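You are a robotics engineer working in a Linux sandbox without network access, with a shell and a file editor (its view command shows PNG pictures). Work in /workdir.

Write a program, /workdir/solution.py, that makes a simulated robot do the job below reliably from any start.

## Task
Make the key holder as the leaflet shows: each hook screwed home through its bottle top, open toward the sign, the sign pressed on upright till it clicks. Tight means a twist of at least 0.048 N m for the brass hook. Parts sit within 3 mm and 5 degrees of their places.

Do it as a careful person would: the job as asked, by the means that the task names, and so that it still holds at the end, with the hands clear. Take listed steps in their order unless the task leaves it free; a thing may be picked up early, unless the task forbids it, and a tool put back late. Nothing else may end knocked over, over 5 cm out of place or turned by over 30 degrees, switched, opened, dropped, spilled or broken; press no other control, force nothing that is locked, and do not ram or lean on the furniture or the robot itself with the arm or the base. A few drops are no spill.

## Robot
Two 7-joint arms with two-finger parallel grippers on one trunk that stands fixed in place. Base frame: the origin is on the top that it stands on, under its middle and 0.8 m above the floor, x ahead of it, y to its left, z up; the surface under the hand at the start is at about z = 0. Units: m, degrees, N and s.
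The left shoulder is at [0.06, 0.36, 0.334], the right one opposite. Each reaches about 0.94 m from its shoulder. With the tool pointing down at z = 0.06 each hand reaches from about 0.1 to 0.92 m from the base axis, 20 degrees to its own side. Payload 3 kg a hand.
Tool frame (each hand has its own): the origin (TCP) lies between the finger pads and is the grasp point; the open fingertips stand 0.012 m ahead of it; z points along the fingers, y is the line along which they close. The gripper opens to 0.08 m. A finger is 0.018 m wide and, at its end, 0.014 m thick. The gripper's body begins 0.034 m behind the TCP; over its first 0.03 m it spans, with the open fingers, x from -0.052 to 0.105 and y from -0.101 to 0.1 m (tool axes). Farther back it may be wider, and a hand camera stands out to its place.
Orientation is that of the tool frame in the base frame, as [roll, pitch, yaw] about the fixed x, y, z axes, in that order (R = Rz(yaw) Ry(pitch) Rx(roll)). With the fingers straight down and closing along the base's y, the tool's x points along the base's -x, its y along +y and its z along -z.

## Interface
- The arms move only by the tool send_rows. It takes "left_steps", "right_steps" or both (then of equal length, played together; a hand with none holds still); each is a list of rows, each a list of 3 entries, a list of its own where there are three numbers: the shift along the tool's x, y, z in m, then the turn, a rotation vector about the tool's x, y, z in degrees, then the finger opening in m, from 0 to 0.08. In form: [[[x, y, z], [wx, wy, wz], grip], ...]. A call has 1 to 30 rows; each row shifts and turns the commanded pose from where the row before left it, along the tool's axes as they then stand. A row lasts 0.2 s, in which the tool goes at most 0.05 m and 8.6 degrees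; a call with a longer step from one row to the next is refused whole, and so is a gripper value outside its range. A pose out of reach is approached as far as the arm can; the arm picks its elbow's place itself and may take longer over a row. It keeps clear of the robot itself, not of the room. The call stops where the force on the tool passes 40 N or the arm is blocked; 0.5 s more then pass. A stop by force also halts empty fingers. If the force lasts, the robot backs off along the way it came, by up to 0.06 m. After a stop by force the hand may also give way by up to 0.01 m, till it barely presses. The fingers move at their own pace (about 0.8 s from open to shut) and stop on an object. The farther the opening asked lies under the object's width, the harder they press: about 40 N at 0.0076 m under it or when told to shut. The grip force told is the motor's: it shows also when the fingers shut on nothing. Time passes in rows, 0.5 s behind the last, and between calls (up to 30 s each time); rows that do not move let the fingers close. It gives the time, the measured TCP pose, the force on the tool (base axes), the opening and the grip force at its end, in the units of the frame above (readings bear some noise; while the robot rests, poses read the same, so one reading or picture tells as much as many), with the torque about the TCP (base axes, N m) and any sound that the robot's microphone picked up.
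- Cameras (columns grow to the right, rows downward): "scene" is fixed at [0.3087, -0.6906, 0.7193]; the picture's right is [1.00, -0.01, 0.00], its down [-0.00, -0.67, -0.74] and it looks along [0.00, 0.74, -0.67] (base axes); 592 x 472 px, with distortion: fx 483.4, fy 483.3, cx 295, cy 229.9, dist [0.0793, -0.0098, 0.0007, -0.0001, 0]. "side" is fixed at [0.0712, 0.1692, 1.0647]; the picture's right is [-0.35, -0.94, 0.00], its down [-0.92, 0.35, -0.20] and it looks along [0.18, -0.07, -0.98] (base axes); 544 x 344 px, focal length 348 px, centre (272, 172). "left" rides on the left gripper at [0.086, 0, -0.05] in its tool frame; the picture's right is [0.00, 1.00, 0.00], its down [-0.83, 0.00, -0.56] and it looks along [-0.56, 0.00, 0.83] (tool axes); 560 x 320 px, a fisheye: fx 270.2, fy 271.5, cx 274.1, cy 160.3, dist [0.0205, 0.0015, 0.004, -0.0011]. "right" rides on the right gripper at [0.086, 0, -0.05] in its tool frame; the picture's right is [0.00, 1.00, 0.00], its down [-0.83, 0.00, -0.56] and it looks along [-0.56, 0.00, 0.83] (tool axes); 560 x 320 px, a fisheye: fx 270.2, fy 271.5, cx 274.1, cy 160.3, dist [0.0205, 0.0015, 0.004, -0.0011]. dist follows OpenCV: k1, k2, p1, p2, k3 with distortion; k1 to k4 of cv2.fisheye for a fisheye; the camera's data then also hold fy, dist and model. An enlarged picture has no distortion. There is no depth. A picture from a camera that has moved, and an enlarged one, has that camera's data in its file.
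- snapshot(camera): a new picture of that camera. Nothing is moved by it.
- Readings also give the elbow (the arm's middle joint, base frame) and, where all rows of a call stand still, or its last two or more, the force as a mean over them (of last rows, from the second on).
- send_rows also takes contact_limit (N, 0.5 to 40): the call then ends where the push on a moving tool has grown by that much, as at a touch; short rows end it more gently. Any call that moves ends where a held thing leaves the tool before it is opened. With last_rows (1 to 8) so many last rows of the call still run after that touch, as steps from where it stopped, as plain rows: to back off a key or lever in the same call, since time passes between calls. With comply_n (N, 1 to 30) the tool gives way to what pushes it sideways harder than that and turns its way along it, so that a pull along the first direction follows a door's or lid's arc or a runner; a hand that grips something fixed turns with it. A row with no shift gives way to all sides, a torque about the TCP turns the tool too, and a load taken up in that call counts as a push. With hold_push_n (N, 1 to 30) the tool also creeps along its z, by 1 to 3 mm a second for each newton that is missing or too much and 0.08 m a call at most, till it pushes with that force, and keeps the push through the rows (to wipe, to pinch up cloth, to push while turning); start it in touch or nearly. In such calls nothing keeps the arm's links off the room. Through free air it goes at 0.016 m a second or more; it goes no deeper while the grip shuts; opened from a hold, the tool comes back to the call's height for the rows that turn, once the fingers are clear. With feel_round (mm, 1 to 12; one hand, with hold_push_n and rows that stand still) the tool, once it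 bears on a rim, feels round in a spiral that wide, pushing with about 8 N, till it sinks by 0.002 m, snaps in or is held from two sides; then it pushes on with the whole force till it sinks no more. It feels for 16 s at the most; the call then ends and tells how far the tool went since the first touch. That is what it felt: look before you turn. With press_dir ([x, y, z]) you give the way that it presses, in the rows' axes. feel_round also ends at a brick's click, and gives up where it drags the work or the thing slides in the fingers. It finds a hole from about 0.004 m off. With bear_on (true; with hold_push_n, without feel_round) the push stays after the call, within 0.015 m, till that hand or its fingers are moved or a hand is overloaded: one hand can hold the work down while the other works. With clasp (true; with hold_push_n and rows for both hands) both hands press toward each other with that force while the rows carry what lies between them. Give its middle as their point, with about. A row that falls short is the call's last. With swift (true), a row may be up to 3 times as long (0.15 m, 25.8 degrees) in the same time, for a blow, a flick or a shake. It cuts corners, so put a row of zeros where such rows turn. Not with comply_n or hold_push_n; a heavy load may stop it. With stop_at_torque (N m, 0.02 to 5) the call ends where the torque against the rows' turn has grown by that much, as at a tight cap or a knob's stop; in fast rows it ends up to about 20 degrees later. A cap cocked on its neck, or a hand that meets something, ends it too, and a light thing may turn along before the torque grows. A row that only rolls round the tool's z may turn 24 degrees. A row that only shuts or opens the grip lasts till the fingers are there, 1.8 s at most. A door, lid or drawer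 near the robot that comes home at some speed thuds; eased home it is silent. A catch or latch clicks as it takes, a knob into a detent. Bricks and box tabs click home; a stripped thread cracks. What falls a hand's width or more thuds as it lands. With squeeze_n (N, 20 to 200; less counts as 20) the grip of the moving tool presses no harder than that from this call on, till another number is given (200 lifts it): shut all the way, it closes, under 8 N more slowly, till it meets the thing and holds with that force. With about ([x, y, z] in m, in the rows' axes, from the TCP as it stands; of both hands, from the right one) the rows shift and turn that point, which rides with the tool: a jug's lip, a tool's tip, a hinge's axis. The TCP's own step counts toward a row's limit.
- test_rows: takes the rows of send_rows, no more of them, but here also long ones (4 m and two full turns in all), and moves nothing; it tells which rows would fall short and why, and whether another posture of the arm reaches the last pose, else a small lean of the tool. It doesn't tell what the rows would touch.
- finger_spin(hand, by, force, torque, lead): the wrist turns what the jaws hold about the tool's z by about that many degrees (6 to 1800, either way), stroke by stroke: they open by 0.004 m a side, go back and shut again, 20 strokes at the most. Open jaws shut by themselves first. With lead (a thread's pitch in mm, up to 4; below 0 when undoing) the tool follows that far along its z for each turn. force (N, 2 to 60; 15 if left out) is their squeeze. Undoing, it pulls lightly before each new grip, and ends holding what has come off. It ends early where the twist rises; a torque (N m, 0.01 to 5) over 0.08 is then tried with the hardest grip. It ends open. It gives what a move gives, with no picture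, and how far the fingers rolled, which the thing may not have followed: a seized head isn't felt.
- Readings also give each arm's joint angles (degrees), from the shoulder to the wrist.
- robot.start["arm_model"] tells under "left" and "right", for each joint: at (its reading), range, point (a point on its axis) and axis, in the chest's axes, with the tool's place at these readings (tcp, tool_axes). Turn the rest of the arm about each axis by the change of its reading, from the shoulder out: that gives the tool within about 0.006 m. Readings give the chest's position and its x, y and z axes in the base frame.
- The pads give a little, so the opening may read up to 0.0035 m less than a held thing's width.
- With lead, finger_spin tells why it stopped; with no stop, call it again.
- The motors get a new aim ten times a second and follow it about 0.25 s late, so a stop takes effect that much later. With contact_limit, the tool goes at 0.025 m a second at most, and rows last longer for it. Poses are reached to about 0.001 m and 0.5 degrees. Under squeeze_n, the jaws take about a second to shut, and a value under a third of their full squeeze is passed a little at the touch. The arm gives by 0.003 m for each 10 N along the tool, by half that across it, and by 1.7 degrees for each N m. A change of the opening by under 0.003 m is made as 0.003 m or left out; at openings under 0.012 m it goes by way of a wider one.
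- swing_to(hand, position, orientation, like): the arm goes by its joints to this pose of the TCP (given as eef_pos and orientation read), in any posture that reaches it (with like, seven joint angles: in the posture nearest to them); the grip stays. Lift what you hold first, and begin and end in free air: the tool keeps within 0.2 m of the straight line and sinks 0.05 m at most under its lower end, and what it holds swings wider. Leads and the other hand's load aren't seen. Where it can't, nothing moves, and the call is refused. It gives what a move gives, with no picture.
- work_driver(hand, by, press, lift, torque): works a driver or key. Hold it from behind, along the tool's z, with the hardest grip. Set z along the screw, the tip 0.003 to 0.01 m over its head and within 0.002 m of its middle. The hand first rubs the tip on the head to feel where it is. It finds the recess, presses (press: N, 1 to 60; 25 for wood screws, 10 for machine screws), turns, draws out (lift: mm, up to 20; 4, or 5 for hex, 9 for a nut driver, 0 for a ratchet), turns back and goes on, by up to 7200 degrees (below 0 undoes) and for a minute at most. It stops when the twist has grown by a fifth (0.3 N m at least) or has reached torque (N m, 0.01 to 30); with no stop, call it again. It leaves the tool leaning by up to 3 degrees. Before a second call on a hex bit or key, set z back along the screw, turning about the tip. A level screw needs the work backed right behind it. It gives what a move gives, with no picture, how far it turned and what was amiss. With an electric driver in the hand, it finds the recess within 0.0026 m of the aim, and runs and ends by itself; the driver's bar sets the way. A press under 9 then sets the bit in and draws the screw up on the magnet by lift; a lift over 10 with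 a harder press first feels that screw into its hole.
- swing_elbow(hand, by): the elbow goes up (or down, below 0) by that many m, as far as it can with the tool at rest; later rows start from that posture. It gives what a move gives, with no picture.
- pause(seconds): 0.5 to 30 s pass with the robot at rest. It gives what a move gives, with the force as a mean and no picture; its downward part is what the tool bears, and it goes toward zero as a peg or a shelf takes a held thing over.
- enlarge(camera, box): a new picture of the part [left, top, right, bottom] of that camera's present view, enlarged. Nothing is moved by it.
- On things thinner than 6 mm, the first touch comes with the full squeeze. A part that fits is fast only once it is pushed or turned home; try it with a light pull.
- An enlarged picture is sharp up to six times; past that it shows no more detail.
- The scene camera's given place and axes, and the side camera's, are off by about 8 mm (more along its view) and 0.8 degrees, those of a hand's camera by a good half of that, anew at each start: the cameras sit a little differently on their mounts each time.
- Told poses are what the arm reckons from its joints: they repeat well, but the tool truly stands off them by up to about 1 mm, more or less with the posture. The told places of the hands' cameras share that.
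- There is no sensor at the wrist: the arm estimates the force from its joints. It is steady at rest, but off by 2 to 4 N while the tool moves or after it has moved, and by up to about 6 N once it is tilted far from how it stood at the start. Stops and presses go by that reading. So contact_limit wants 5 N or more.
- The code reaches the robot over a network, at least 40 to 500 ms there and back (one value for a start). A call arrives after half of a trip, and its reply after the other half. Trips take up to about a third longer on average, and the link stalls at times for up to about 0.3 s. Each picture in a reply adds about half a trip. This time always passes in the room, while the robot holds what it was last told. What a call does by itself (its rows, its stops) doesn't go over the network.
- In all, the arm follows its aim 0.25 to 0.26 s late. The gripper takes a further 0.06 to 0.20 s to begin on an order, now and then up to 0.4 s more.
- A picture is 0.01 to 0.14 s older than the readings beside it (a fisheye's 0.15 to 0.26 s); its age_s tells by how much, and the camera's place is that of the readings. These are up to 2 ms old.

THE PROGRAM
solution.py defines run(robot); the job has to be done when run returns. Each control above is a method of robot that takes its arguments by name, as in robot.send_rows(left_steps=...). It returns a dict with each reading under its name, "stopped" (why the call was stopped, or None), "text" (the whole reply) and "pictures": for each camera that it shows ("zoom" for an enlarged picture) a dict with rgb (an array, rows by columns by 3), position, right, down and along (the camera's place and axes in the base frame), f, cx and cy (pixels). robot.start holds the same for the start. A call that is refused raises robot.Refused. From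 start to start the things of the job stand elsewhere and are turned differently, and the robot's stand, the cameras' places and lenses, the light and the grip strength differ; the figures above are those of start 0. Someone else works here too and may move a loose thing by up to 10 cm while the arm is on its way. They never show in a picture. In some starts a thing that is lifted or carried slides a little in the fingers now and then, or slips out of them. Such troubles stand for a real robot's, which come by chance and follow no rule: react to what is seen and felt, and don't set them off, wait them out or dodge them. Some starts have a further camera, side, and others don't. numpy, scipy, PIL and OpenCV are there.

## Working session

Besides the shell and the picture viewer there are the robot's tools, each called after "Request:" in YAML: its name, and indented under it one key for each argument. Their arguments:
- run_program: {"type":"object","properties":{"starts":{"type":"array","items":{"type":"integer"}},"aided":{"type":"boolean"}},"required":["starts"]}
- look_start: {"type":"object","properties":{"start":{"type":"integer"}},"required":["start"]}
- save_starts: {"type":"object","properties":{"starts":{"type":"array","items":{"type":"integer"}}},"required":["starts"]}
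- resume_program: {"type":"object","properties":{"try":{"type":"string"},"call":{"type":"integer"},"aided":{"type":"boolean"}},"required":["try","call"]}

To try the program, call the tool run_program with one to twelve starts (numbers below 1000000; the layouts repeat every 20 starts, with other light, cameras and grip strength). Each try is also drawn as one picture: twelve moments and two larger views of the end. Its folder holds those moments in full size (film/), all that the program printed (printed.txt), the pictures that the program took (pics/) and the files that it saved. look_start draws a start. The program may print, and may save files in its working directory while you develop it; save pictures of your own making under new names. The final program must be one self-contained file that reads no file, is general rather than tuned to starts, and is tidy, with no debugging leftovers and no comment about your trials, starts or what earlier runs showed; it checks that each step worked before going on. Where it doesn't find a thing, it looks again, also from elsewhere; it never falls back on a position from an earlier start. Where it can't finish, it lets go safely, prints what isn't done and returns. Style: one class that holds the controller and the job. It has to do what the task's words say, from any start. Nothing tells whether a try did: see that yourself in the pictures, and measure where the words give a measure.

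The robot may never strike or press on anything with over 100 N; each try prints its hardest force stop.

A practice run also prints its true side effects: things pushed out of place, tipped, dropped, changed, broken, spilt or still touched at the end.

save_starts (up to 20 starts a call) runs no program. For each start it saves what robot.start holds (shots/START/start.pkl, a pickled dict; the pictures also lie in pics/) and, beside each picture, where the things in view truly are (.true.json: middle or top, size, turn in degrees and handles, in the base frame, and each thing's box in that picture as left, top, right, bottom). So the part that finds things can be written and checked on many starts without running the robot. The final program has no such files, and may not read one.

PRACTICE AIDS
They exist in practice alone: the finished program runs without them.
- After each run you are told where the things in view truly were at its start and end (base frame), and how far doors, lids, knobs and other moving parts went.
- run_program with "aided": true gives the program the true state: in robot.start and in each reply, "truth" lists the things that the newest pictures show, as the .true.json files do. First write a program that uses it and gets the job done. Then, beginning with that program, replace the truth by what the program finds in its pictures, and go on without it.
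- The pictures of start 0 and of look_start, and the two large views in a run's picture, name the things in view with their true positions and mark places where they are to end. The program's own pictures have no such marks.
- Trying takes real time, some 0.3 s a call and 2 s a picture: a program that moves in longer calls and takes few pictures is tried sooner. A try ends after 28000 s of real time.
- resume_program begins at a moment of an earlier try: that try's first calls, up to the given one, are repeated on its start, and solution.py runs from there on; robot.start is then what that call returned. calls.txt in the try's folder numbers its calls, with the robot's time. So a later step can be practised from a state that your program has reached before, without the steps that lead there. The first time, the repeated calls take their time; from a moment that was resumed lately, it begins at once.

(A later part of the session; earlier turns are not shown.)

```bash
cd /workdir && cat src/c_camera.py src/d_find.py
```

```text
    # ---- Cameras ----

    @staticmethod
    def told_camera(picture):
        pose = np.eye(4)
        pose[:3, :3] = Rotation.from_matrix(np.c_[picture['right'], picture['down'], picture['along']]).as_matrix()
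        pose[:3, 3] = picture['position']
        return pose

    def project(self, picture, points):
        x, y, z = np.moveaxis(self.carry(np.linalg.inv(picture['eye']), points), -1, 0)
        if picture.get('model') == 'fisheye':
            aside = np.maximum(np.hypot(x, y), 1e-9)
            angle = np.arctan2(aside, z)
            scale = angle * (1 + sum(k * angle ** (2 * n + 2) for n, k in enumerate(picture['dist']))) / aside
        else:
            scale = 1 / np.maximum(z, 1e-3)
        return np.stack([picture['cx'] + picture['f'] * scale * x,
                         picture['cy'] + picture.get('fy', picture['f']) * scale * y], -1)

    @staticmethod
    def sight(picture, pixel):
        """The direction in which a pixel of an enlarged picture looks."""
        ray = picture['eye'][:3, :3] @ (pixel[0] - picture['cx'], pixel[1] - picture['cy'], picture['f'])
        return ray / np.linalg.norm(ray)

    @staticmethod
    def pixels_per_metre(picture, point):
        return picture['f'] / np.linalg.norm(point - picture['eye'][:3, 3])

    @staticmethod
    def sample(image, pixels):
        pixels = np.asarray(pixels, np.float32)
        return cv2.remap(image, pixels[..., 0], pixels[..., 1], cv2.INTER_LINEAR)

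    def photo(self, points=None):
        """A picture of the working hand's camera: all its view, or the part round some points, enlarged."""
        hand = self.hand
        if points is None:
            reply = self.robot.snapshot(camera=hand)
            picture = reply['pictures'][hand]
        else:
            eye = self.measured(hand) @ self.mount[hand] @ self.mount_error[hand]
            pixels = self.project({**self.lens[hand], 'eye': eye}, points)
            limit = np.array(self.lens[hand]['rgb'].shape[1::-1]) - 1
            side = np.clip(np.ptp(pixels, axis=0).max(), 70, limit.min())
            corner = np.clip((pixels.min(0) + pixels.max(0) - side) / 2, 0, limit - side)
            reply = self.robot.enlarge(camera=hand, box=[int(edge) for edge in (*corner, *(corner + side))])
            picture = reply['pictures']['zoom']
        self.reading.update(reply)
        return {**picture, 'eye': self.told_camera(picture) @ self.mount_error[hand], 'tool': self.measured(hand)}

    def viewpoint(self, hand, target, distance, heading, lean):
        """The pose of the tool from which its camera looks straight at a target."""
        tool = self.downward((0, 0, 0), heading, lean)
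        tool[:3, 3] = target - self.carry(tool @ self.mount[hand], (0, 0, distance))
        return tool

    def plan_view(self, picture, frame, size, step):
        """What a picture shows of a frame's xy plane, true to scale, and the place of each of its cells."""
        xs, ys = (np.arange(-round(side / 2 / step), round(side / 2 / step) + 1) * step for side in size)
        places = self.carry(frame, np.stack([*np.meshgrid(xs, ys), np.zeros((len(ys), len(xs)))], -1))
        shrink = self.pixels_per_metre(picture, frame[:3, 3]) * step
        image = cv2.GaussianBlur(picture['rgb'], (0, 0), shrink / 2) if shrink > 1.5 else picture['rgb']
        return self.sample(image, self.project(picture, places)), places

    def likeness(self, rgb, tint, leniency=0.0):
        """From 0 to 1, how well each pixel has a colour."""
        hue, leeway, least = tint
        hsv = cv2.cvtColor(rgb.astype(np.float32) / 255, cv2.COLOR_RGB2HSV)
        return (np.clip(1.5 - np.abs(self.wrapped(hsv[..., 0] - hue)) / (leeway * (1 + leniency)), 0, 1)
                * np.clip((hsv[..., 1] - least * (1 - leniency / 2)) / 0.15 + 0.5, 0, 1)
                * np.clip(hsv[..., 2] / 0.05 - 1, 0, 1)).astype(np.float32)

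    @staticmethod
    def contrast(picture):
        """The picture in colours in which shading counts less than a change of hue."""
        lab = cv2.cvtColor(picture['rgb'].astype(np.float32) / 255, cv2.COLOR_RGB2Lab)
        return lab * np.float32((0.6, 1, 1))

    def dark_hole(self, picture, point, radius, leeway, tint):
        """The pixel of a dark hole with the tint all round it, within leeway of where a point shows."""
        scale = self.pixels_per_metre(picture, point)
        zoom = 4 / (radius * scale)
        half = int(leeway * scale * zoom) + 10
        steps = np.arange(-half, half + 1) / zoom
        pixels = self.project(picture, point) + np.stack(np.meshgrid(steps, steps), -1)
        image = cv2.GaussianBlur(picture['rgb'], (0, 0), 0.5 / zoom) if zoom < 0.7 else picture['rgb']
        patch = self.sample(image, pixels)
        value = patch.max(2).astype(np.float32)
        smooth, tinted = cv2.GaussianBlur(value, (0, 0), 1.5), self.likeness(patch, tint, 1.0)
        round_about = [np.round(shift[1::-1]).astype(int) for shift in self.ring(8.5, count=12)]
        rim = np.min([np.roll(smooth, shift, (0, 1)) for shift in round_about], 0)
        score = (1 - smooth / (rim + 1)) * np.mean([np.roll(tinted, shift, (0, 1)) for shift in round_about], 0)
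        row, column = np.add(np.unravel_index(score[9:-9, 9:-9].argmax(), score[9:-9, 9:-9].shape), 9)
        if score[row, column] < 0.15:
            return None
        near = np.s_[row - 7:row + 8, column - 7:column + 8]
        depth = (rim[row, column] - value[near]) / (rim[row, column] - smooth[row, column])
        weights = np.clip(2 * depth - 0.4, 0, 1)[..., None]
        return (pixels[near] * weights).sum((0, 1)) / weights.sum()

    # ---- Fitting outlines to pictures ----

    @staticmethod
    def closed(corners):
        return np.stack([corners, np.roll(corners, -1, 0)], 1)

    def silhouette(self, picture, pose, profile):
        """The outline, in its own frame, of a turned part with a profile of (radius, height)."""
        points = np.vstack([self.ring(radius, height) for radius, height in profile])
        pixels = self.project(picture, self.carry(pose, points)).astype(np.float32)
        return self.closed(points[cv2.convexHull(pixels, returnPoints=False)[:, 0]])

    def in_view(self, picture, points):
        """Which points lie inside the picture and clear of the fingers in it."""
        pixels = self.project(picture, points)
        size = picture['rgb'].shape[1::-1]
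        covered = np.zeros(size[::-1], np.uint8)
        half = self.width() / 2 - MM
        for side in (1, -1):
            for solid in ((-0.0095, 0.0095, half, half + 0.017, -0.008, FINGERTIP + MM),
                          (-0.011, 0.011, half + 0.002, half + 0.028, -0.034, -0.006)):
                corners = self.project(picture, self.carry(picture['tool'], self.filled(solid, 1) * (1, side, 1)))
                cv2.fillConvexPoly(covered, cv2.convexHull(corners.astype(np.int32)), 1)
        inside = np.clip(pixels, 3, np.subtract(size, 4))
        return np.all(inside == pixels, -1) & (covered[inside[..., 1].astype(int), inside[..., 0].astype(int)] == 0)

    def edges(self, picture, image, points, tangents, reach):
        """Across the outline at each point, the strongest edge within reach: its pixel, normal and strength."""
        pixels = self.project(picture, points)
        along = self.project(picture, points + 0.1 * MM * tangents) - pixels
        along /= np.linalg.norm(along, axis=1, keepdims=True) + 1e-9
        normals = along[:, ::-1] * (1, -1)
        offsets = np.arange(-np.ceil(2 * reach) - 2, np.ceil(2 * reach) + 3) / 2
        across = pixels[:, None] + offsets[:, None] * normals[:, None]
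        profiles = np.mean([self.sample(image, across + slide * along[:, None]) for slide in (-1.5, 0, 1.5)], 0)
        slopes = np.linalg.norm(profiles[:, 2:] - profiles[:, :-2], axis=2)
        best = (slopes * (1 - 0.4 * (offsets[1:-1] / offsets[-1]) ** 2))[:, 1:-1].argmax(1) + 1
        before, peak, after = (slopes[np.arange(len(best)), best + shift] for shift in (-1, 0, 1))
        between = np.clip((after - before) / (2 * np.maximum(2 * peak - before - after, 1e-6)), -1, 1)
        return pixels + (offsets[best + 1] + between / 2)[:, None] * normals, normals, peak

    def fit(self, picture, guess, outline, slack, reaches, start=None):
        """The pose at which a part's outline lies on the picture's edges, and the share of it that does.

        Slack tells how far the pose may be off the guess: in mm along its axes and in degrees about them.
        """
        image = cv2.GaussianBlur(self.contrast(picture), (0, 0), 0.8)
        step = self.between(guess, guess if start is None else start)
        change, slack = np.r_[step[:3, 3] / MM, self.turn_of(step)], np.array(slack, float)
        scale = self.pixels_per_metre(picture, guess[:3, 3]) * MM
        noise = max(0.12 * scale, 0.35)

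        def placed(change):
            return guess @ self.pose(change[:3] * MM, change[3:])

        for reach in reaches:
            points, tangents = [], []
            for first, last in outline(placed(change)):
                length = np.linalg.norm(last - first)
                count = int(np.ceil(length / (2 * MM)))
                points += [first + (last - first) * (n + 0.5) / count for n in range(count)]
                tangents += [(last - first) / max(length, 1e-9)] * count
            seen = self.in_view(picture, self.carry(placed(change), points))
            if seen.sum() < 0.3 * len(seen):
                return guess, 0.0
            points, tangents = np.array(points)[seen], np.array(tangents)[seen] @ placed(change)[:3, :3].T
            found, normals, strength = self.edges(picture, image, self.carry(placed(change), points), tangents,
                                                  reach * scale)
            trust = np.clip(strength / np.median(strength), 0, 1) * 20 / len(points)

            def misses(change):
                return np.sum((self.project(picture, self.carry(placed(change), points)) - found) * normals, 1) / noise

            for _ in range(3):
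                miss = misses(change)
                slopes = np.array([(misses(change + nudge) - miss) / 0.01 for nudge in 0.01 * np.eye(6)])
                weighted = slopes * trust / (1 + (miss / max(1.5, reach * scale / noise / 3)) ** 2)
                change = change - np.linalg.solve(weighted @ slopes.T + np.diag(slack ** -2),
                                                  weighted @ miss + change / slack ** 2)
        return placed(change), np.mean((np.abs(misses(change)) < 2) & (strength > 0.7))

    def best_of(self, picture, poses, points, tangents, walls):
        """Of many poses, the one that puts most of an outline on edges; a point counts where its wall shows."""
        scale = self.pixels_per_metre(picture, poses[0, :3, 3]) * MM
        image = cv2.GaussianBlur(self.contrast(picture), (0, 0), 0.45 * scale)
        axes = poses[:, :3, :3].transpose(0, 2, 1)
        places = points @ axes + poses[:, None, :3, 3]
        pixels = self.project(picture, places)
        along = self.project(picture, places + MM * tangents @ axes) - pixels
        along /= np.linalg.norm(along, axis=2, keepdims=True) + 1e-9
        down, right = (self.sample(slope, pixels) * scale for slope in np.gradient(image, axis=(0, 1)))
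        strength = np.linalg.norm(right * along[..., 1:] - down * along[..., :1], axis=2)
        shown = np.sum((walls @ axes) * (picture['eye'][:3, 3] - places), 2) > 0
        return poses[np.argmax(np.sum(shown * strength / (strength + 6), 1) / (shown.sum(1) + 4))]

    def top_outline(self, picture, pose, sunk):
        """The outline of a top and its hole; of one that may be sunk in a seat, only that of its face."""
        if sunk:
            outer = self.closed(self.ring(*TOP_PROFILE[2]))
        else:
            outer = self.silhouette(picture, pose, TOP_PROFILE)
        return np.vstack([outer, self.closed(self.ring(TOP_HOLE, TOP_HEIGHT, 16))])

    def fit_top(self, picture, colour, guess, leeway, tilts, slack, sunk=False):
        """The pose of a top in an enlarged picture: first by its hole, then by its outline. None if it isn't there."""
        face = self.carry(guess, (0, 0, TOP_HEIGHT))
        hole = self.dark_hole(picture, face, TOP_HOLE, leeway, TOPS[colour])
        if hole is None:
            return None
        eye, ray = picture['eye'][:3, 3], self.sight(picture, hole)
        faces = eye + np.outer(np.linalg.norm(face - eye) + np.linspace(-leeway, leeway, 9), ray)
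        turns = self.filled((-tilts, tilts, -tilts, tilts, 0, 0), 6)
        turns = np.array([guess @ self.pose(turn=turn) for turn in turns if np.linalg.norm(turn) <= tilts + 4])
        poses = np.repeat(turns, len(faces), 0)
        poses[:, :3, 3] = np.tile(faces, (len(turns), 1)) - TOP_HEIGHT * poses[:, :3, 2]
        circle = self.ring(1.0, count=32)
        rims = np.vstack([self.ring(*TOP_PROFILE[2], 32), self.ring(*TOP_PROFILE[0], 32)])
        start = self.best_of(picture, poses, rims, np.tile(np.cross(UP, circle), (2, 1)),
                             np.vstack([np.tile(UP, (32, 1)), circle * (not sunk)]))
        pose, share = self.fit(picture, guess, lambda pose: self.top_outline(picture, pose, sunk), slack,
                               (1.3, 0.9, 0.6, 0.45), start)
        return pose if share > 0.6 else None

    def fit_seat(self, picture, colour):
        """The frame of a seat's floor from an enlarged picture, or None if it doesn't show."""
        guess = self.seat(colour)
        hole = self.dark_hole(picture, guess[:3, 3], PILOT_RADIUS, 0.005, TEAL)
        if hole is None:
            return None
        eye, ray = picture['eye'][:3, 3], self.sight(picture, hole)
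        guess[:3, 3] = eye + ray * (guess[2, 3] - eye[2]) / ray[2]
        outline = np.vstack([self.closed(self.ring(PILOT_RADIUS, 0.0, 24)),
                             self.closed(self.ring(SEAT_RADIUS, PLAQUE[5] - SEAT_FLOOR))])
        return self.fit(picture, guess, lambda pose: outline, (1, 1, 0.5, 0.05, 0.05, 0.01), (0.5, 0.35, 0.3))[0]

    def fit_pegs(self, picture):
        """The frame in which the sign lies on the plaque, from the two pegs in a picture. None if one doesn't show."""
        guess, places = self.sign_place(), []
        for side in (1, -1):
            foot = guess @ self.pose((side * PEG_Y, 0, 0))
            view, cells = self.plan_view(picture, self.raised(foot, 0.004), (0.026, 0.026), 0.25 * MM)
            lab = self.contrast({'rgb': view})
            brown = cv2.filter2D(lab[..., 1] - np.median(lab[..., 1]), -1, self.disc(17))[26:-26, 26:-26]
            if brown.max() < 8:
                return None
            start = foot.copy()
            start[:2, 3] = cells[26:-26, 26:-26].reshape(-1, 3)[brown.argmax(), :2]
            pose, share = self.fit(picture, start, lambda pose: self.silhouette(picture, pose, PEG_PROFILE),
                                   (2, 2, 0.05, 0.05, 0.05, 0.01), (1.2, 0.8, 0.5))
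            if share < 0.5:
                return None
            places.append(pose[:3, 3])
        eye, along = picture['eye'][:3, 3], places[0] - places[1]
        stretch = 2 * PEG_Y / np.linalg.norm(along)
        if abs(stretch - 1) > 0.03:
            return None
        return self.pose(eye + (np.mean(places, 0) - eye) * stretch, np.degrees(np.arctan2(along[1], along[0])) * UP)

    @staticmethod
    def disc(radius):
        rows, columns = np.ogrid[-radius:radius + 1, -radius:radius + 1]
        inside = (np.hypot(rows, columns) <= radius).astype(np.float32)
        return inside / inside.sum()

    def drawing(self, outlines, heading, half, step):
        """Filled outlines, turned by a heading, on a square of cells about their origin."""
        canvas = np.zeros((8 * half + 4,) * 2, np.uint8)
        turned = self.pose(turn=heading * UP)[:2, :2]
        for outline in outlines:
            cv2.fillPoly(canvas, [np.round(outline @ turned.T * 4 / step + 4 * half + 1.5).astype(np.int32)], 255)
        return cv2.resize(canvas, (2 * half + 1,) * 2, interpolation=cv2.INTER_AREA).astype(np.float32) / 255

    def sign_outline(self):
        face = self.filled(SIGN[:4] + (SIGN[5],) * 2, 1)[[0, 1, 3, 2]]
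        return np.vstack([self.closed(face)] + [self.closed(np.c_[letter, np.full(len(letter), SIGN[5])])
                                                for letter in LETTERS])

    def fit_sign(self, picture, guesses, slack):
        """The pose of the sign: first by its word, near one of the guesses, then by all its edges. Else None."""
        step, best = 0.5 * MM, (0.55, None, None)
        for guess in guesses:
            view, cells = self.plan_view(picture, guess @ self.pose((0, 0, SIGN[5])), (0.08, 0.08), step)
            for heading in np.add.outer((0, 180), np.arange(-12, 13, 4)).ravel():
                word = self.drawing(LETTERS, heading, 50, step)[22:-22]
                match = cv2.matchTemplate(-view[..., 1].astype(np.float32), word, cv2.TM_CCOEFF_NORMED)
                row, column = np.unravel_index(match.argmax(), match.shape)
                if match.max() > best[0]:
                    start = guess @ self.pose(turn=heading * UP)
                    start[:3, 3] = cells[row + 28, column + 50] - SIGN[5] * guess[:3, 2]
                    best = (match.max(), start, heading)
        if best[1] is None:
            return None
        outline = self.sign_outline()
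        pose, share = self.fit(picture, best[1], lambda pose: outline, slack, (1.5, 1.2, 1.0, 0.8, 0.6))
        return pose if share > 0.6 else None

    # ---- Finding the work ----

    def seat(self, colour):
        return self.plaque @ self.pose((SEAT_X, (2 - list(TOPS).index(colour)) * SEAT_PITCH, SEAT_FLOOR))

    def sign_place(self):
        return self.plaque @ self.pose((SIGN_X, 0, PLAQUE[5]), -90 * UP)

    def place_of(self, name):
        return self.seat(name) if name in TOPS else self.sign_place()

    @staticmethod
    def title(name):
        return name + ' top' if name in TOPS else name

    def spot_plaque(self, picture):
        """The frame of the plaque, if a picture shows all of it."""
        step = 2 * MM
        view, cells = self.plan_view(picture, self.pose((0.4, 0, PLAQUE[5])), (0.7, 1.4), step)
        teal = cv2.morphologyEx((self.likeness(view, TEAL) > 0.5).astype(np.uint8), cv2.MORPH_OPEN, np.ones((5, 5)))
        for blob in cv2.findContours(teal, cv2.RETR_EXTERNAL, cv2.CHAIN_APPROX_SIMPLE)[0]:
            (column, row), sides, angle = cv2.minAreaRect(blob)
            if np.allclose(np.sort(sides) * step, (2 * PLAQUE[1], 2 * PLAQUE[3]), atol=0.02):
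                heading = (angle + 90 * (sides[0] > sides[1]) + 90) % 180 - 90
                return self.pose(cells[0, 0] * (1, 1, 0) + (column * step, row * step, 0), heading * UP)
        return None

    def spot_leaflet(self, picture):
        """The frame at the middle of the leaflet's foot; right behind the board if a picture doesn't show it."""
        view, cells = self.plan_view(picture, self.plaque @ self.pose((0.37, 0.1, 0)), (0.36, 0.9), 3 * MM)
        dimmest = view.min(2)
        pale = (dimmest > 0.5 * np.percentile(dimmest, 97)) & (dimmest > 0.6 * view.max(2))
        pale &= self.in_view(picture, cells)
        pale = cv2.morphologyEx(pale.astype(np.uint8), cv2.MORPH_OPEN, np.ones((3, 3)))
        pale = cv2.morphologyEx(pale, cv2.MORPH_CLOSE, np.ones((5, 5)))
        for blob in cv2.findContours(pale, cv2.RETR_EXTERNAL, cv2.CHAIN_APPROX_SIMPLE)[0]:
            corners = cv2.approxPolyDP(cv2.convexHull(blob), 3, True)[:, 0]
            for first, last in self.closed(cells[corners[:, 1], corners[:, 0]]):
                along = first - last
                foot = self.pose((first + last) / 2, (np.degrees(np.arctan2(along[1], along[0])) - 90) * UP)
                turn = self.heading_of(self.between(self.plaque, foot))
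                if abs(np.linalg.norm(along) - 0.42) < 0.04 and abs(turn) < 35:
                    return foot
        return self.plaque @ self.pose((BOARD[1] + 0.04, 0.12, 0))

    def overview(self, hand, point):
        """A picture straight down from high over a point of the table."""
        self.use(hand)
        self.travel(self.viewpoint(hand, np.r_[point, 0.0], 0.42, 180, 34), 0.08)
        return self.photo()

    def survey(self):
        """Finds the plaque, trues up both hand cameras on it and notes where the parts lie."""
        for hand in SIDE:
            self.hand = hand
            self.move(self.raised(self.aim[hand], max(0.0, PARK_HEIGHT - self.aim[hand][2, 3])))
            self.park()
        behind = self.overview('left', (0.52, 0.12))
        for point in ((0.33, 0.12), (0.33, -0.05), (0.33, 0.3), (0.45, 0.0)):
            picture = self.overview('left', point)
            self.plaque = self.spot_plaque(picture)
            if self.plaque is not None:
                break
        else:
            raise RuntimeError('the plaque is nowhere in sight')
        self.leaflet = self.spot_leaflet(behind)
        self.parts = {colour + ' hook': self.rack_place(colour) for colour in TOPS}
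        self.calibrate(picture)
        self.calibrate(self.overview('right', self.carry(self.plaque, (0.03, -0.15, 0))[:2]))
        self.parts.update({colour + ' hook': self.rack_place(colour) for colour in TOPS})

    def calibrate(self, overview):
        """Finds how the hand's camera truly sits from views of the pilot holes, then reads its overview."""
        hand, side, pictures = self.hand, SIDE[self.hand], []
        for along, heading, lean in ((-0.03, 180, 30), (-0.07, 180, 0), (-0.03, 180 - 80 * side, 0),
                                     (-0.01, 180 - 160 * side, 0)):
            target = self.carry(self.plaque, (SEAT_X, along * side, SEAT_FLOOR))
            self.travel(self.viewpoint(hand, target, 0.23, self.heading_of(self.plaque) + heading, lean))
            pictures.append(self.photo())
        holes = np.array([self.between(self.plaque, self.seat(colour))[:3, 3] for colour in TOPS])
        plaque, change = self.plaque, np.zeros(10)

        def trued(change):
            error = self.pose(change[:3] * MM, change[3:6])
            return ([{**picture, 'eye': self.told_camera(picture) @ error} for picture in pictures], error,
                    plaque @ self.pose(change[6:9] * MM, change[9] * UP))

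        def misses(change):
            views, _, frame = trued(change)
            return np.concatenate([self.project(views[view], self.carry(frame, hole)) - pixel
                                   for view, hole, pixel in seen] + [0.2 * change / (5, 5, 5, 1, 1, 1, 9, 9, 0.7, 3)])

        for leeway in (0.013, 0.004):
            views, _, frame = trued(change)
            seen = [(view, hole, self.dark_hole(views[view], point, PILOT_RADIUS, leeway, TEAL))
                    for view in range(len(views)) for hole, point in zip(holes, self.carry(frame, holes))
                    if self.in_view(views[view], point)]
            seen = [sighting for sighting in seen if sighting[2] is not None]
            change = least_squares(misses, change, loss='soft_l1', f_scale=0.4).x
        if len(seen) < 9 or np.median(np.abs(misses(change))) > 0.5:
            raise RuntimeError("the plaque's seats don't show")
        _, self.mount_error[hand], self.plaque = trued(change)
        self.notice({**overview, 'eye': self.told_camera(overview) @ self.mount_error[hand]})

    def resting(self, name, point, heading=0.0):
        """The pose in which a part whose middle is over a point most likely lies."""
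        x, y, _ = self.carry(np.linalg.inv(self.plaque), point)
        over = np.array([x - np.clip(x, *BOARD[:2]), y - np.clip(y, *BOARD[2:4]), 0.0])
        beyond = np.linalg.norm(over)
        if 0 < beyond < 0.013 and name in TOPS:
            middle = self.pose((x, y, 0.012), 30 * np.cross(UP, over / beyond))
            return self.plaque @ middle @ self.pose((0, 0, -TOP_HEIGHT / 2))
        on_plaque = abs(x) < PLAQUE[1] and abs(y) < PLAQUE[3]
        height = PLAQUE[5] if on_plaque else BOARD[5] if beyond < 0.005 else 0.0
        return self.plaque @ self.pose((x, y, height), (heading - self.heading_of(self.plaque)) * UP)

    def spot_top(self, view, cells, colour, step):
        """The cell of a plan view at which a top of that colour shows best, and how well."""
        tinted = self.likeness(view, TOPS[colour])
        inner, middle, outer = (cv2.filter2D(tinted, -1, self.disc(round(radius / step)))
                                for radius in (0.015, 0.024, 0.032))
        score = inner - 1.5 * np.maximum(0, (outer * 32 ** 2 - middle * 24 ** 2) / (32 ** 2 - 24 ** 2))
        return score.max(), cells.reshape(-1, 3)[score.argmax()], 0.0

    def spot_sign(self, view, cells, step):
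        """The cell of a plan view at which the sign shows best, how well, and its heading."""
        brightest = view.max(2).astype(np.float32)
        white = np.clip(1.25 - (1 - view.min(2) / (brightest + 1)) / 0.28, 0, 1)
        white *= np.clip(brightest / np.percentile(brightest, 98), 0, 1)
        face = self.sign_outline()[:4, 0, :2]
        best = (0.0, None, 0.0)
        for heading in range(0, 180, 6):
            inner, outer, word = (self.drawing([outline], heading, round(0.078 / step), step)
                                  for outline in (face, face + 0.012 * np.sign(face), face * (0.35, 0.7)))
            ends, border = inner - word, outer - inner
            score = cv2.filter2D(white, -1, ends / ends.sum() - 0.6 * border / border.sum() - 0.4 * word / word.sum())
            if score.max() > best[0]:
                best = (score.max(), cells.reshape(-1, 3)[score.argmax()], heading + self.heading_of(self.plaque))
        return best

    def notice(self, picture):
        """Notes where a wide picture shows the loose parts. Returns the names of those that it shows."""
        step, height, shown = 2 * MM, 0.018, []
        view, cells = self.plan_view(picture, self.plaque @ self.pose((0.025, 0, height)), (0.44, 0.9), step)
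        eye = picture['eye'][:3, 3]
        view[np.linalg.norm(cells - eye, axis=2) > 2.4 * eye[2]] = 0
        for name in self.loose:
            score, point, heading = (self.spot_top(view, cells, name, step) if name in TOPS
                                     else self.spot_sign(view, cells, step))
            if score < 0.4:
                continue
            face = self.resting(name, point)[2, 3] + (0.008 if name in TOPS else SIGN[5])
            pose = self.resting(name, eye + (point - eye) * (eye[2] - face) / (eye[2] - point[2]), heading)
            known = self.parts.get(name)
            if known is None or (np.linalg.norm((pose - known)[:2, 3]) > 0.012
                                 and self.in_view(picture, known[:3, 3])):
                self.parts[name] = pose
            if np.linalg.norm((pose - self.parts[name])[:2, 3]) <= 0.012:
                shown.append(name)
        return shown

    def search(self, name):
        """Looks for a part from several places, until it shows."""
        self.parts.pop(name, None)
        side = SIDE[self.hand or 'left']
        for x, y in ((0.03, 0.1), (0.03, 0.3), (0.12, 0.0), (0.03, -0.1), (0.03, -0.3), (-0.03, 0.0)):
            hand = 'left' if (y or 1) * side > 0 else 'right'
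            if name in self.notice(self.overview(hand, self.carry(self.plaque, (x, y * side, 0))[:2])):
                return
        raise RuntimeError(f'the {self.title(name)} is nowhere in sight')

    def near_seat(self, colour, pose):
        return np.linalg.norm((pose - self.seat(colour))[:2, 3]) < 0.012

    def measure(self, name):
        """Looks closely at a part from where the hand is. Tells whether its pose is now known well."""
        before = self.parts[name]
        wide = self.photo()
        shown = name in self.notice(wide)
        guess = self.parts[name]
        if np.linalg.norm((guess - before)[:2, 3]) > 0.025:
            return False
        if name in TOPS:
            picture = self.photo(self.carry(guess, self.ring(0.03, TOP_HEIGHT / 2, 8)))
            pose = self.fit_top(picture, name, guess, 0.012, 42, (20, 20, 5, 30, 30, 0.01), self.near_seat(name, guess))
        else:
            pose = self.fit_sign(wide, [guess], (5, 5, 3, 15, 5, 5))
        if pose is not None:
            self.parts[name] = pose
        elif not shown:
            del self.parts[name]
        return pose is not None
```

```bash
cd /workdir && cat src/e_job.py src/f_hook.py src/g_run.py; cat dev/wrap.py dev/tools.py dev/ed.py dev/sh.py
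```

```text
    # ---- Picking up and putting down ----

    def holds(self, name, pose, leans):
        """The ways to hold a part: the tool's pose in its frame, the cost, and whether it can be fitted held so."""
        if name in TOPS:
            return [(self.downward(TOP_GRIP * UP, heading, lean), abs(lean) / 45, -15 <= lean <= 30)
                    for lean in leans for heading in range(0, 360, 15)]
        rolls = (0, 8, -8) if self.tilt_of(pose) > 8 else (0,)
        return [(self.downward((along, 0, SIGN_GRIP + rise + abs(lean) * 0.07 * MM), heading, lean)
                 @ self.pose(turn=(roll, 0, 0)), abs(lean) / 45 + abs(roll) / 16 + rise / 0.004,
                 along != 0 and lean == roll == 0)
                for along, heading in ((SEAT_PITCH / 2, 180), (-SEAT_PITCH / 2, 0), (0, 0), (0, 180))
                for lean in leans for roll in rolls for rise in (0, 0.002, 0.004)]

    def approaches(self, tool, points, obstacles, upright=False):
        """For each hand that can come to a pose: the cost, the hand and the poses of its last stretch."""
        poses = [self.raised(tool, rise) if upright else self.backed(tool, rise) for rise in (0.055, 0.025, 0.0)]
        strains = {hand: max(self.strain(hand, pose) for pose in poses) for hand in SIDE}
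        if min(strains.values()) == np.inf:
            return []
        room = min(self.room(pose, points, obstacles) for pose in poses)
        if room < 1.2 * MM:
            return []
        cost = max(0.0, 1 - room / 0.005) * 2 + self.tilt_of(tool) / 60
        return [(cost + strain, hand, poses) for hand, strain in strains.items() if strain < np.inf]

    def settings(self, name, in_hand, place):
        """The ways to bring a part, held so, to a place; a top may lie there turned any way."""
        obstacles, points = self.obstacles(but=name), self.body(GAP)
        return [way for heading in (range(0, 360, 15) if name in TOPS else (0,))
                for way in self.approaches(place @ self.pose(turn=heading * UP) @ np.linalg.inv(in_hand),
                                           points, obstacles, upright=True)]

    def grasps(self, name, pose, leans=(0, 15, -15, 30, -30, 45, -45)):
        """The ways to pick up a part: cost, hand, poses, and whether it can go straight to its place from there."""
        obstacles, points = self.obstacles(but=name), self.body(GAP)
        place, onward, ways = self.raised(self.place_of(name), 0.003 * (name in TOPS)), {}, []
        for index, (hold, awkward, fits) in enumerate(self.holds(name, pose, leans)):
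            key = index // 24 if name in TOPS else index
            for cost, hand, poses in self.approaches(pose @ hold, points, obstacles):
                if key not in onward:
                    onward[key] = self.settings(name, np.linalg.inv(hold), place) if fits else []
                rest = min([way[0] for way in onward[key] if way[1] == hand] + [2.5])
                ways.append((cost + awkward + rest + self.effort(hand, poses[0]), hand, poses, rest < 2.5))
        return ways

    def effort(self, hand, tool):
        return abs(self.wrist(hand, tool)[1] - self.wrist(hand, self.aim[hand])[1]) / 900

    def pick_up(self, name):
        """Goes to a part, looks again and takes it. Tells whether it can go straight to its place; None if it is there."""
        exact = False
        for look in range(8):
            if name not in self.parts:
                self.search(name)
            way = self.first_in_reach(self.grasps(name, self.parts[name]))
            if way is None:
                exact = self.slide_free(name) if exact else self.measure_from_above(name)
                continue
            if exact and np.linalg.norm((way[2][0] - self.aim[self.hand])[:3, 3]) < 0.015 and np.linalg.norm(
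                    self.turn_of(self.between(way[2][0], self.aim[self.hand]))) < 25:
                break
            self.travel(way[2][0], 0.06)
            exact = self.measure(name) or (name in self.parts and look % 2 and self.measure_from_above(name))
            if exact and self.in_place(name):
                return None
        else:
            raise RuntimeError(f"the {self.title(name)} doesn't show clearly")
        above, near, grasp = way[2]
        self.opening[self.hand] = GAP
        self.follow(self.line(self.aim[self.hand], above, 0.02) + self.line(above, near, 0.02))
        self.settle_at(self.backed(grasp, 0.018))
        if self.move(grasp, 0.004, contact_limit=9) and np.linalg.norm((self.aim[self.hand] - grasp)[:3, 3]) > 0.003:
            self.move(above, 0.02)
            raise RuntimeError(f'the fingers met something at the {self.title(name)}')
        self.set_opening(0.0, squeeze_n=25 if name in TOPS else 40)
        if not 0.026 < self.width() < 0.033:
            self.set_opening(GAP)
            self.move(above, 0.02)
            raise RuntimeError(f'the fingers missed the {self.title(name)}')
        self.held = (name, self.between(grasp, self.parts[name]), self.width())
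        self.move(near, 0.015)
        return way[3]

    def slide_free(self, name):
        """Slides a part that the fingers can't get round to a place where they can. Tells if it was then measured."""
        start, obstacles, shut = self.parts[name], self.obstacles(but=name), self.body(0.0)
        solid = self.shape(name)[0][0]
        part = self.ring(TOP_RADIUS, 0.006, 16) if name in TOPS else self.filled(solid[:4] + (0.006, 0.006), 0.01)
        face, ways = self.carry(start, solid[5] * UP) + FINGERTIP * UP, []
        for shift in np.vstack([self.ring(length, count=12) for length in (0.016, 0.03, 0.05)]):
            end = self.resting(name, start[:3, 3] + shift, self.heading_of(start))
            x, y, z = self.between(self.plaque, end)[:3, 3]
            if not (BOARD[0] + 0.006 < x < BOARD[1] - 0.006 and abs(y) < BOARD[3] - 0.02 and z < start[2, 3] + 0.004):
                continue
            if min(self.room(self.pose(-shift * share) @ end, part, obstacles) for share in (0, 0.25, 0.5, 0.75)) < MM:
                continue
            onward = min([way[0] for way in self.grasps(name, end, (0,))] + [np.inf])
            for heading in range(0, 360, 15) if onward < np.inf else ():
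                tool = self.downward(face, heading)
                slid = self.pose(shift) @ tool
                ways += [(cost + onward + 20 * np.linalg.norm(shift) + self.strain(hand, slid), hand, poses + [slid], end)
                         for cost, hand, poses in self.approaches(tool, shut, obstacles)
                         if self.room(slid, shut, obstacles) > 0.003]
        way = self.first_in_reach(ways)
        if way is None:
            raise RuntimeError(f'no hand can get at the {self.title(name)}')
        above, _, touch, slid = way[2]
        self.travel(above, 0.0)
        self.settle_at(self.raised(touch, 0.009))
        self.move(self.raised(touch, -0.003), 0.0015, contact_limit=6)
        self.move(self.pose((slid - touch)[:3, 3]) @ self.aim[self.hand], 0.004, hold_push_n=6)
        self.aim[self.hand] = self.measured(self.hand)
        self.move(self.raised(slid, 0.055), 0.02)
        self.parts[name] = way[3]
        return self.measure_from_above(name)

    def measure_from_above(self, name):
        """Looks closely at a part with the camera well over it."""
        target = self.parts[name][:3, 3]
        obstacles, points = self.obstacles(), self.body(0.08)
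        views = [(hand, self.viewpoint(hand, target, 0.17, heading, lean), lean)
                 for hand in SIDE for heading in range(0, 360, 30) for lean in (0, 17, 34)]
        way = self.first_in_reach([(self.strain(hand, tool) - lean / 40, hand, [tool]) for hand, tool, lean in views
                                   if self.room(tool, points, obstacles) > 0.016])
        if way is None:
            return False
        self.travel(way[2][0], 0.08)
        return self.measure(name)

    def in_place(self, name):
        pose, place = self.parts[name], self.place_of(name)
        off = self.between(place, pose)
        if name in TOPS:
            return np.linalg.norm(off[:2, 3]) < 0.003 and abs(off[2, 3]) < 0.002 and self.tilt_of(pose) < 4
        return np.linalg.norm(off[:2, 3]) < 0.003 and abs(off[2, 3]) < 0.003 and np.linalg.norm(self.turn_of(off)) < 3

    def let_go(self, pose):
        """Opens the fingers round a part that now rests in a pose, and draws the hand back."""
        name, self.held = self.held[0], None
        self.parts[name] = pose
        self.set_opening(GAP)
        self.move(self.backed(self.aim[self.hand], 0.055), 0.03, rest=2)

    def spare_places(self, name):
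        """Free places where a part can be put down to be taken anew."""
        if name in TOPS:
            places = [self.pose((0.028, y, PLAQUE[5])) for y in (-0.15, -0.1, 0.1, 0.15)]
            places += [self.pose((x, y, BOARD[5])) for x in (-0.05, 0.05) for y in (-0.25, 0.25)]
        else:
            places = [self.pose((x, y, BOARD[5]), heading * UP) for x in (-0.02, 0.06) for y in (-0.275, 0.275)
                      for heading in range(0, 360, 30)]
        points = self.filled(self.shape(name)[0][0], 0.012)
        obstacles = self.obstacles(but=name)
        return [self.plaque @ place for place in places
                if self.room(self.raised(self.plaque @ place, 0.007), points, obstacles) > 0.006]

    def put_down(self):
        """Sets the held part down where a hand can take it well and bring it to its place."""
        name, in_hand, _ = self.held
        ways = []
        for place in self.spare_places(name):
            there = [way for way in self.settings(name, in_hand, place) if way[1] == self.hand]
            if there:
                onward = min([way[0] for way in self.grasps(name, place, (0,))] + [9.0])
                onward += np.linalg.norm((place - self.aim[self.hand])[:3, 3])
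                ways += [(cost + onward + self.effort(hand, poses[0]), hand, poses) for cost, hand, poses in there]
        way = self.first_in_reach(ways)
        if way is None:
            raise RuntimeError(f'there is no room to put the {self.title(name)} down')
        _, near, rest = way[2]
        self.travel(near)
        self.move(self.raised(rest, -0.003), 0.003, contact_limit=7)
        self.let_go(rest @ in_hand)

    def bring(self, place, height):
        """Carries the held part to a height over a place. Tells whether the hand can get there."""
        name, in_hand, _ = self.held
        way = self.first_in_reach([(cost + self.effort(hand, poses[0]), hand, poses) for cost, hand, poses
                                   in self.settings(name, in_hand, place) if hand == self.hand])
        if way is not None:
            self.travel(self.raised(way[2][-1], height))
        return way is not None

    # ---- The tops ----

    def seat_top(self, colour):
        """One go at putting a top into its seat. Tells whether it is seen to sit there."""
        direct = self.pick_up(colour)
        if direct is None:
            return True
        if not (direct and self.bring(self.raised(self.seat(colour), 0.003), 0.035) and self.lower_top(colour)):
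            self.put_down()
            return False
        return self.measure(colour) and self.in_place(colour)

    def lower_top(self, colour):
        """Looks at the held top over its seat and sets it in. Tells whether both showed well enough for that."""
        guess = self.aim[self.hand] @ self.held[1]
        around = self.ring(0.022, 0.006, 8)
        picture = self.photo(np.vstack([self.carry(guess, around), self.carry(self.seat(colour), around)]))
        top = self.fit_top(picture, colour, guess, 0.008, 24, (4, 4, 3, 10, 10, 0.01))
        seat = self.fit_seat(picture, colour)
        if top is None or seat is None:
            return False
        level = self.pose(turn=-self.swing(top[:3, 2])) @ top
        level[:3, 3] = seat[:3, 3]
        goal = level @ self.between(top, picture['tool'])
        self.held = (colour, self.between(picture['tool'], top), self.held[2])
        if self.strain(self.hand, goal) == np.inf or self.room(
                self.raised(goal, 0.004), self.body(GAP), self.obstacles()) < 0.002:
            return False
        self.settle_at(self.raised(goal, 0.009))
        self.move(self.raised(goal, -0.001), 0.0012, contact_limit=9)
        self.let_go(seat)
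        return True

    # ---- The sign ----

    def mount_sign(self):
        """One go at putting the sign on its pegs and pressing it home. Tells whether it clicked."""
        direct = self.pick_up('sign')
        if direct is not None:
            if not (direct and self.lower_sign()):
                self.put_down()
                return False
            if not (self.measure('sign') and self.in_place('sign')):
                return False
        return self.press_sign()

    def lower_sign(self):
        """Looks at the held sign and the pegs beside it, and sets it on them. Tells whether that could be done."""
        place = self.sign_place()
        way = self.first_in_reach([way for way in self.settings('sign', self.held[1], place) if way[1] == self.hand])
        if way is None:
            return False
        self.travel(self.pose(self.plaque[:3, :3] @ (-0.045, 0, 0.05)) @ way[2][-1])
        picture = self.photo()
        guess = picture['tool'] @ self.held[1]
        sign = self.fit_sign(picture, [guess], (5, 2, 3, 2, 10, 2))
        pegs = self.fit_pegs(self.photo(self.carry(place, self.filled((-0.052, 0.052, -0.01, 0.01, 0, 0.008), 1))))
        if sign is None or pegs is None:
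            return False
        self.held = ('sign', self.between(picture['tool'], sign), self.held[2])
        goal = pegs @ np.linalg.inv(self.held[1])
        if self.strain(self.hand, goal) == np.inf or self.room(goal, self.body(GAP), self.obstacles()) < 0.002:
            return False
        self.move(self.raised(goal, 0.04), 0.02)
        self.settle_at(self.raised(goal, 0.013))
        self.move(self.raised(goal, -0.001), 0.0012, contact_limit=9)
        self.let_go(pegs)
        return True

    def press_sign(self):
        """Presses on the sign's middle with the shut fingers until it clicks."""
        face = self.carry(self.parts['sign'], (0, 0, SIGN[5] + FINGERTIP))
        obstacles, points = self.obstacles(but='sign'), self.body(0.0)
        way = self.first_in_reach([way for heading in (0, 180) for way in self.approaches(
            self.downward(face, self.heading_of(self.plaque) + heading), points, obstacles)])
        if way is None:
            return False
        above, near, touch = way[2]
        self.travel(above)
        self.set_opening(0.0, squeeze_n=40)
        self.settle_at(self.raised(touch, 0.008))
        self.clicked = False
        self.move(self.raised(touch, -0.004), 0.002, contact_limit=7)
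        for _ in range(16):
            if self.clicked or self.reading[self.hand + '_wrist_force'][2] > 36:
                break
            self.move(self.raised(self.aim[self.hand], -MM), rest=1, contact_limit=40)
        self.move(above, 0.02, rest=1)
        return self.clicked

    # ---- The hooks ----

    def rack_place(self, colour):
        """The frame of a hook in the rack: at the top of its loop, with x the way that it is open."""
        return self.plaque @ self.pose((RACK_X, (2 - list(TOPS).index(colour)) * SEAT_PITCH, HOOK_RACKED))

    def fix_hook(self, colour):
        return False

    # ---- The job ----

    def recover(self):
        """After a step went wrong: puts down what the hand still holds."""
        if self.held:
            self.put_down()

    def attempt(self, step, *arguments, goes=8):
        """Repeats a step until it tells that it worked."""
        for _ in range(goes):
            try:
                self.recover()
                if step(*arguments):
                    return True
            except (RuntimeError, self.robot.Refused) as trouble:
                print(f'Trying again: {trouble}')
        return False

    def work(self):
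        """Does the leaflet's steps in their order. Returns what is left undone."""
        self.survey()
        for name in list(self.loose):
            if not (self.attempt(self.seat_top, name) if name in TOPS else self.attempt(self.mount_sign)):
                return [f'the {self.title(name)} is not in place, and the steps after it are not done']
            self.loose.remove(name)
        return [f'the hook on the {colour} top is not screwed home' for colour in TOPS
                if not self.attempt(self.fix_hook, colour, goes=4)]

    def run(self):
        try:
            undone = self.work()
        except (RuntimeError, self.robot.Refused) as trouble:
            undone = [f'nothing is done: {trouble}']
        self.attempt(lambda: self.park() is None, goes=2)
        print('Not done: ' + '; '.join(undone) if undone else 'The key holder is made.')


def run(robot):
    KeyHolder(robot).run()
# ---------------- dev wrapper (not part of the final file) ----------------
import pickle, time, traceback
_Base = KeyHolder
class Dev(_Base):
    n = 0
    truth = {}
    def log(s, *a): print('[%.0f]' % s.reading['clock'], *a, flush=True)
    def keep(s, kind, picture, **kw):
        Dev.n += 1
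        pic = {k: v for k, v in picture.items() if k != 'rgb'}
        pic['png'] = cv2.imencode('.png', picture['rgb'])[1]
        pickle.dump(dict(kind=kind, pic=pic, hand=s.hand, width=s.width(), plaque=s.plaque, parts=dict(s.parts), held=s.held,
                         loose=list(s.loose), err=s.mount_error[s.hand], truth=s.reading.get('truth'), **kw), open('d%03d_%s.pkl' % (Dev.n, kind), 'wb'))
        return Dev.n
    def true(s, name, near=None):
        key = {'sign': 'white sign'}.get(name, 'drilled %s top' % name if name in TOPS else 'hook' if 'hook' in name else name)
        c = [t for t in s.reading.get('truth') or [] if key in t['name'] and 'centre' in t]
        if near is not None: c.sort(key=lambda t: np.linalg.norm(np.array(t['centre'][:2]) - near[:2]))
        return c[0] if c else None
    def cmp(s, name, pose):
        if pose is None: return 'NONE truth %s' % ((s.true(name) or {}).get('centre'),)
        c = s.carry(pose, (0, 0, 0.006 if name in TOPS else 0.007)); t = s.true(name)
        out = '%s tilt %.1f' % (np.round(c * 1e3, 1), s.tilt_of(pose)) + (' yaw %.1f' % s.heading_of(pose) if name == 'sign' else '')
        if t: out += ' err %s ttilt %s' % (np.round((c - t['centre']) * 1e3, 1), t['tilt']) + (' tyaw %s' % t['yaw'] if name == 'sign' else '')
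        return out
    def photo(s, points=None):
        a = s.measured(s.hand); p = super().photo(points); d = np.linalg.norm((p['tool'] - a)[:3, 3])
        if d > 0.0005: s.log('  drift at photo %.1f mm' % (d * 1e3))
        return p
    def fit(s, *a, **k):
        r = super().fit(*a, **k); s.share = r[1]; return r
    def fit_top(s, picture, colour, *a, **k):
        s.share = -1; r = super().fit_top(picture, colour, *a, **k); n = s.keep('top', picture, colour=colour, args=a, kw=k, res=r)
        s.log(' #%d top' % n, colour, 'held' if s.held else '', s.cmp(colour, r), 'share %.2f' % s.share,
              ('slid %s' % np.round(s.between(a[0], r)[:3, 3] * 1e3, 1)) if s.held and r is not None else ''); return r
    def fit_seat(s, picture, colour):
        r = super().fit_seat(picture, colour); s.keep('seat', picture, colour=colour, res=r)
        s.log('  seat', None if r is None else np.round((r - s.seat(colour))[:3, 3] * 1e3, 1), 'share %.2f' % s.share); return r
    def fit_sign(s, picture, *a):
        s.share = -1; r = super().fit_sign(picture, *a); n = s.keep('sign', picture, args=a, res=r)
        s.log(' #%d sign' % n, 'held' if s.held else '', s.cmp('sign', r), 'share %.2f' % s.share); return r
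    def fit_pegs(s, picture):
        r = super().fit_pegs(picture); n = s.keep('pegs', picture, res=r)
        s.log(' #%d pegs' % n, None if r is None else (np.round((r - s.sign_place())[:3, 3] * 1e3, 1), round(s.heading_of(r), 2))); return r
    def spot_leaflet(s, picture):
        r = super().spot_leaflet(picture); s.keep('leaflet', picture, res=r); s.log('leaflet', np.round(r[:2, 3], 3), round(s.heading_of(r))); return r
    def notice(s, picture):
        b = dict(s.parts); s.keep('wide', picture); r = super().notice(picture)
        ch = [n for n in s.parts if n not in b or s.parts[n] is not b[n]]
        for n in ch: s.log('  noticed', n, s.cmp(n, s.parts[n]))
        return r
    def calibrate(s, o):
        super().calibrate(o); e = s.mount_error[s.hand]; t = s.true('plaque')
        s.log('cal', s.hand, np.round(e[:3, 3] * 1e3, 1), np.round(s.turn_of(e), 2), 'plaque', np.round(s.plaque[:3, 3] * 1e3, 1), round(s.heading_of(s.plaque), 2))
    def reaches(s, poses):
        poses2 = poses[::-1][::len(poses) // 28 + 1][::-1]
        t = s.robot.test_rows(**{s.hand + '_steps': s.rows(poses2)})['text']; ok = 'every row is in reach' in t
        if not ok: s.log('  no reach', s.hand, np.round(poses[-1][:3, 3], 3), 'tilt %.0f' % s.tilt_of(poses[-1]), np.round(s.wrist(s.hand, poses[-1]), 2), len(poses2), t[:230].replace('\n', ' '))
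        return ok
    def send(s, rows, **o):
        goal = s.aim[s.hand]
        for a, b, _ in rows: goal = goal @ s.pose(a, b)
        try: return super().send(rows, **o)
        finally:
            r = s.reading; m = s.measured(s.hand); h = s.hand
            ex = [l for l in r['text'].split('\n') if not l.startswith(('left_', 'right_', 'chest', 'clock', 'left joints', 'right joints'))]
            if VERBOSE or r['stopped'] or 'out of reach' in r['text'] or 'heard' in r['text'] or 'contact_limit' in o:
                s.log('   ', h[0], len(rows), o or '', 'at', np.round(m[:3, 3] * 1e3, 1), 'off', np.round((m - goal)[:3, 3] * 1e3, 1), 'F', r[h + '_wrist_force'], 'w', r[h + '_width'], ' '.join(ex)[:200])
            s.reading.pop('heard', None)
    def attempt(s, step, *a, **k):
        s.log('==', step.__name__, *a); r = super().attempt(step, *a, **k); s.log('== ->', r); return r
    def put_down(s): s.log(' put down'); return super().put_down()
    def slide_free(s, n): s.log(' slide free', n); return super().slide_free(n)
    def search(s, n): s.log(' search', n); return super().search(n)
    def pick_up(s, n):
        r = super().pick_up(n)
        if r is not None: s.log(' picked', n, s.hand, 'direct' if r else 'relay', 'tilt %.0f lean %.0f' % (s.tilt_of(s.aim[s.hand]), s.tilt_of(s.held[1])), 'w', s.width())
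        return r
    def fix_hook(s, c):
        return super().fix_hook(c) if c in HOOKS else True

def run(robot):
    k = Dev(robot)
    if 'SCRIPT' in globals(): return SCRIPT(k)
    k.run()
"""offline helpers: build, fake robot, drawing"""
import sys,glob,pickle,json,importlib.util,numpy as np,cv2,os
def build(dev=None,out='solution.py'):
    t=''.join(open(f).read() for f in sorted(glob.glob('/workdir/src/[a-z]_*.py')))
    if dev is not None: t+='\n\n'+dev+'\n'+open('/workdir/dev/wrap.py').read()
    open('/workdir/'+out,'w').write(t)
def module():
    build(out='tmp/main.py'); s=importlib.util.spec_from_file_location('main','/workdir/tmp/main.py'); m=importlib.util.module_from_spec(s); s.loader.exec_module(m); return m
class Fake:
    class Refused(Exception): pass
    def __init__(s,n=0): s.start=pickle.load(open(f'/workdir/shots/{n}/start.pkl','rb'))
    def test_rows(s,**k): return {'text':'every row is in reach'}
def draw(k,pic,pose,segs,im=None,col=(255,0,255),up=1):
    if im is None: im=cv2.resize(pic['rgb'][:,:,::-1],None,fx=up,fy=up,interpolation=cv2.INTER_CUBIC)
    for a,b in segs:
        P=k.project(pic,k.carry(pose,np.linspace(a,b,max(2,int(np.linalg.norm(b-a)/0.002)))[:-1]))
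        for p in (P+0.5)*up-0.5: cv2.circle(im,tuple(int(v) for v in np.round(p*16)),16,col,-1,cv2.LINE_AA,4)
    return im
def mont(ims,cols,w,out='/workdir/tmp/a.png',labels=None,flip=True):
    ims=[cv2.resize(i[::-1,::-1] if flip else i,(w,int(i.shape[0]*w/i.shape[1])),interpolation=cv2.INTER_AREA) for i in ims]
    H=max(i.shape[0] for i in ims); R=(len(ims)+cols-1)//cols; M=np.zeros((R*H,cols*w,3),np.uint8)
    for n,i in enumerate(ims):
        if labels: cv2.putText(i,labels[n],(3,14),0,0.45,(0,0,0),3); cv2.putText(i,labels[n],(3,14),0,0.45,(255,255,255),1)
        M[n//cols*H:n//cols*H+i.shape[0],n%cols*w:n%cols*w+w]=i
    cv2.imwrite(out,M)
def load(k,f):
    d=pickle.load(open(f,'rb')); p=dict(d['pic']); p['rgb']=cv2.imdecode(p.pop('png'),1); d['pic']=p
    k.hand=d['hand']; k.reading[k.hand+'_width']=d['width']; k.plaque=d['plaque']; k.parts=dict(d['parts']); k.held=d['held']; k.loose=list(d['loose']); return d
def show(files,cols=4,w=420):
    m=module(); k=m.KeyHolder(Fake()); ims=[];lab=[]
    for f in files:
        d=load(k,f); p=d['pic']; r=d.get('res'); im=p['rgb'][:,:,::-1].copy()
        if r is not None:
            if d['kind']=='top': im=draw(k,p,r,k.top_outline(p,r,d['args'][4] if len(d['args'])>4 else False))
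            if d['kind']=='sign': im=draw(k,p,r,k.sign_outline())
            if d['kind']=='seat': im=draw(k,p,r,np.vstack([k.closed(k.ring(0.016,0.004)),k.closed(k.ring(0.0019,0,16))]))
        ims.append(im); lab.append(f.split('/')[-2][4:]+' '+f.split('/')[-1][:-4])
    mont(ims,cols,w,labels=lab)
if __name__=='__main__': build(sys.argv[1] if len(sys.argv)>1 else None)
def sub(f,a,b):
    f='/workdir/src/'+f if '/' not in f else f
    s=open(f).read(); assert s.count(a)>=1,(f,a); open(f,'w').write(s.replace(a,b))
def part(f,a,b,new):
    """replace from marker a up to (not including) marker b"""
    f='/workdir/src/'+f if '/' not in f else f
    s=open(f).read(); i=s.index(a); j=s.index(b,i+1) if b else len(s); open(f,'w').write(s[:i]+new+s[j:])
import sys; sys.path.insert(0,'/workdir/dev')
from tools import *
# usage: sh.py cols width rundir nums...
a=sys.argv[1:]; F=[]
for x in a[2:]:
    if not x.isdigit(): D=x; continue
    F+=sorted(glob.glob(f'/workdir/runs/{D}/d{int(x):03d}_*.pkl'))
show(F,int(a[0]),int(a[1]))
```

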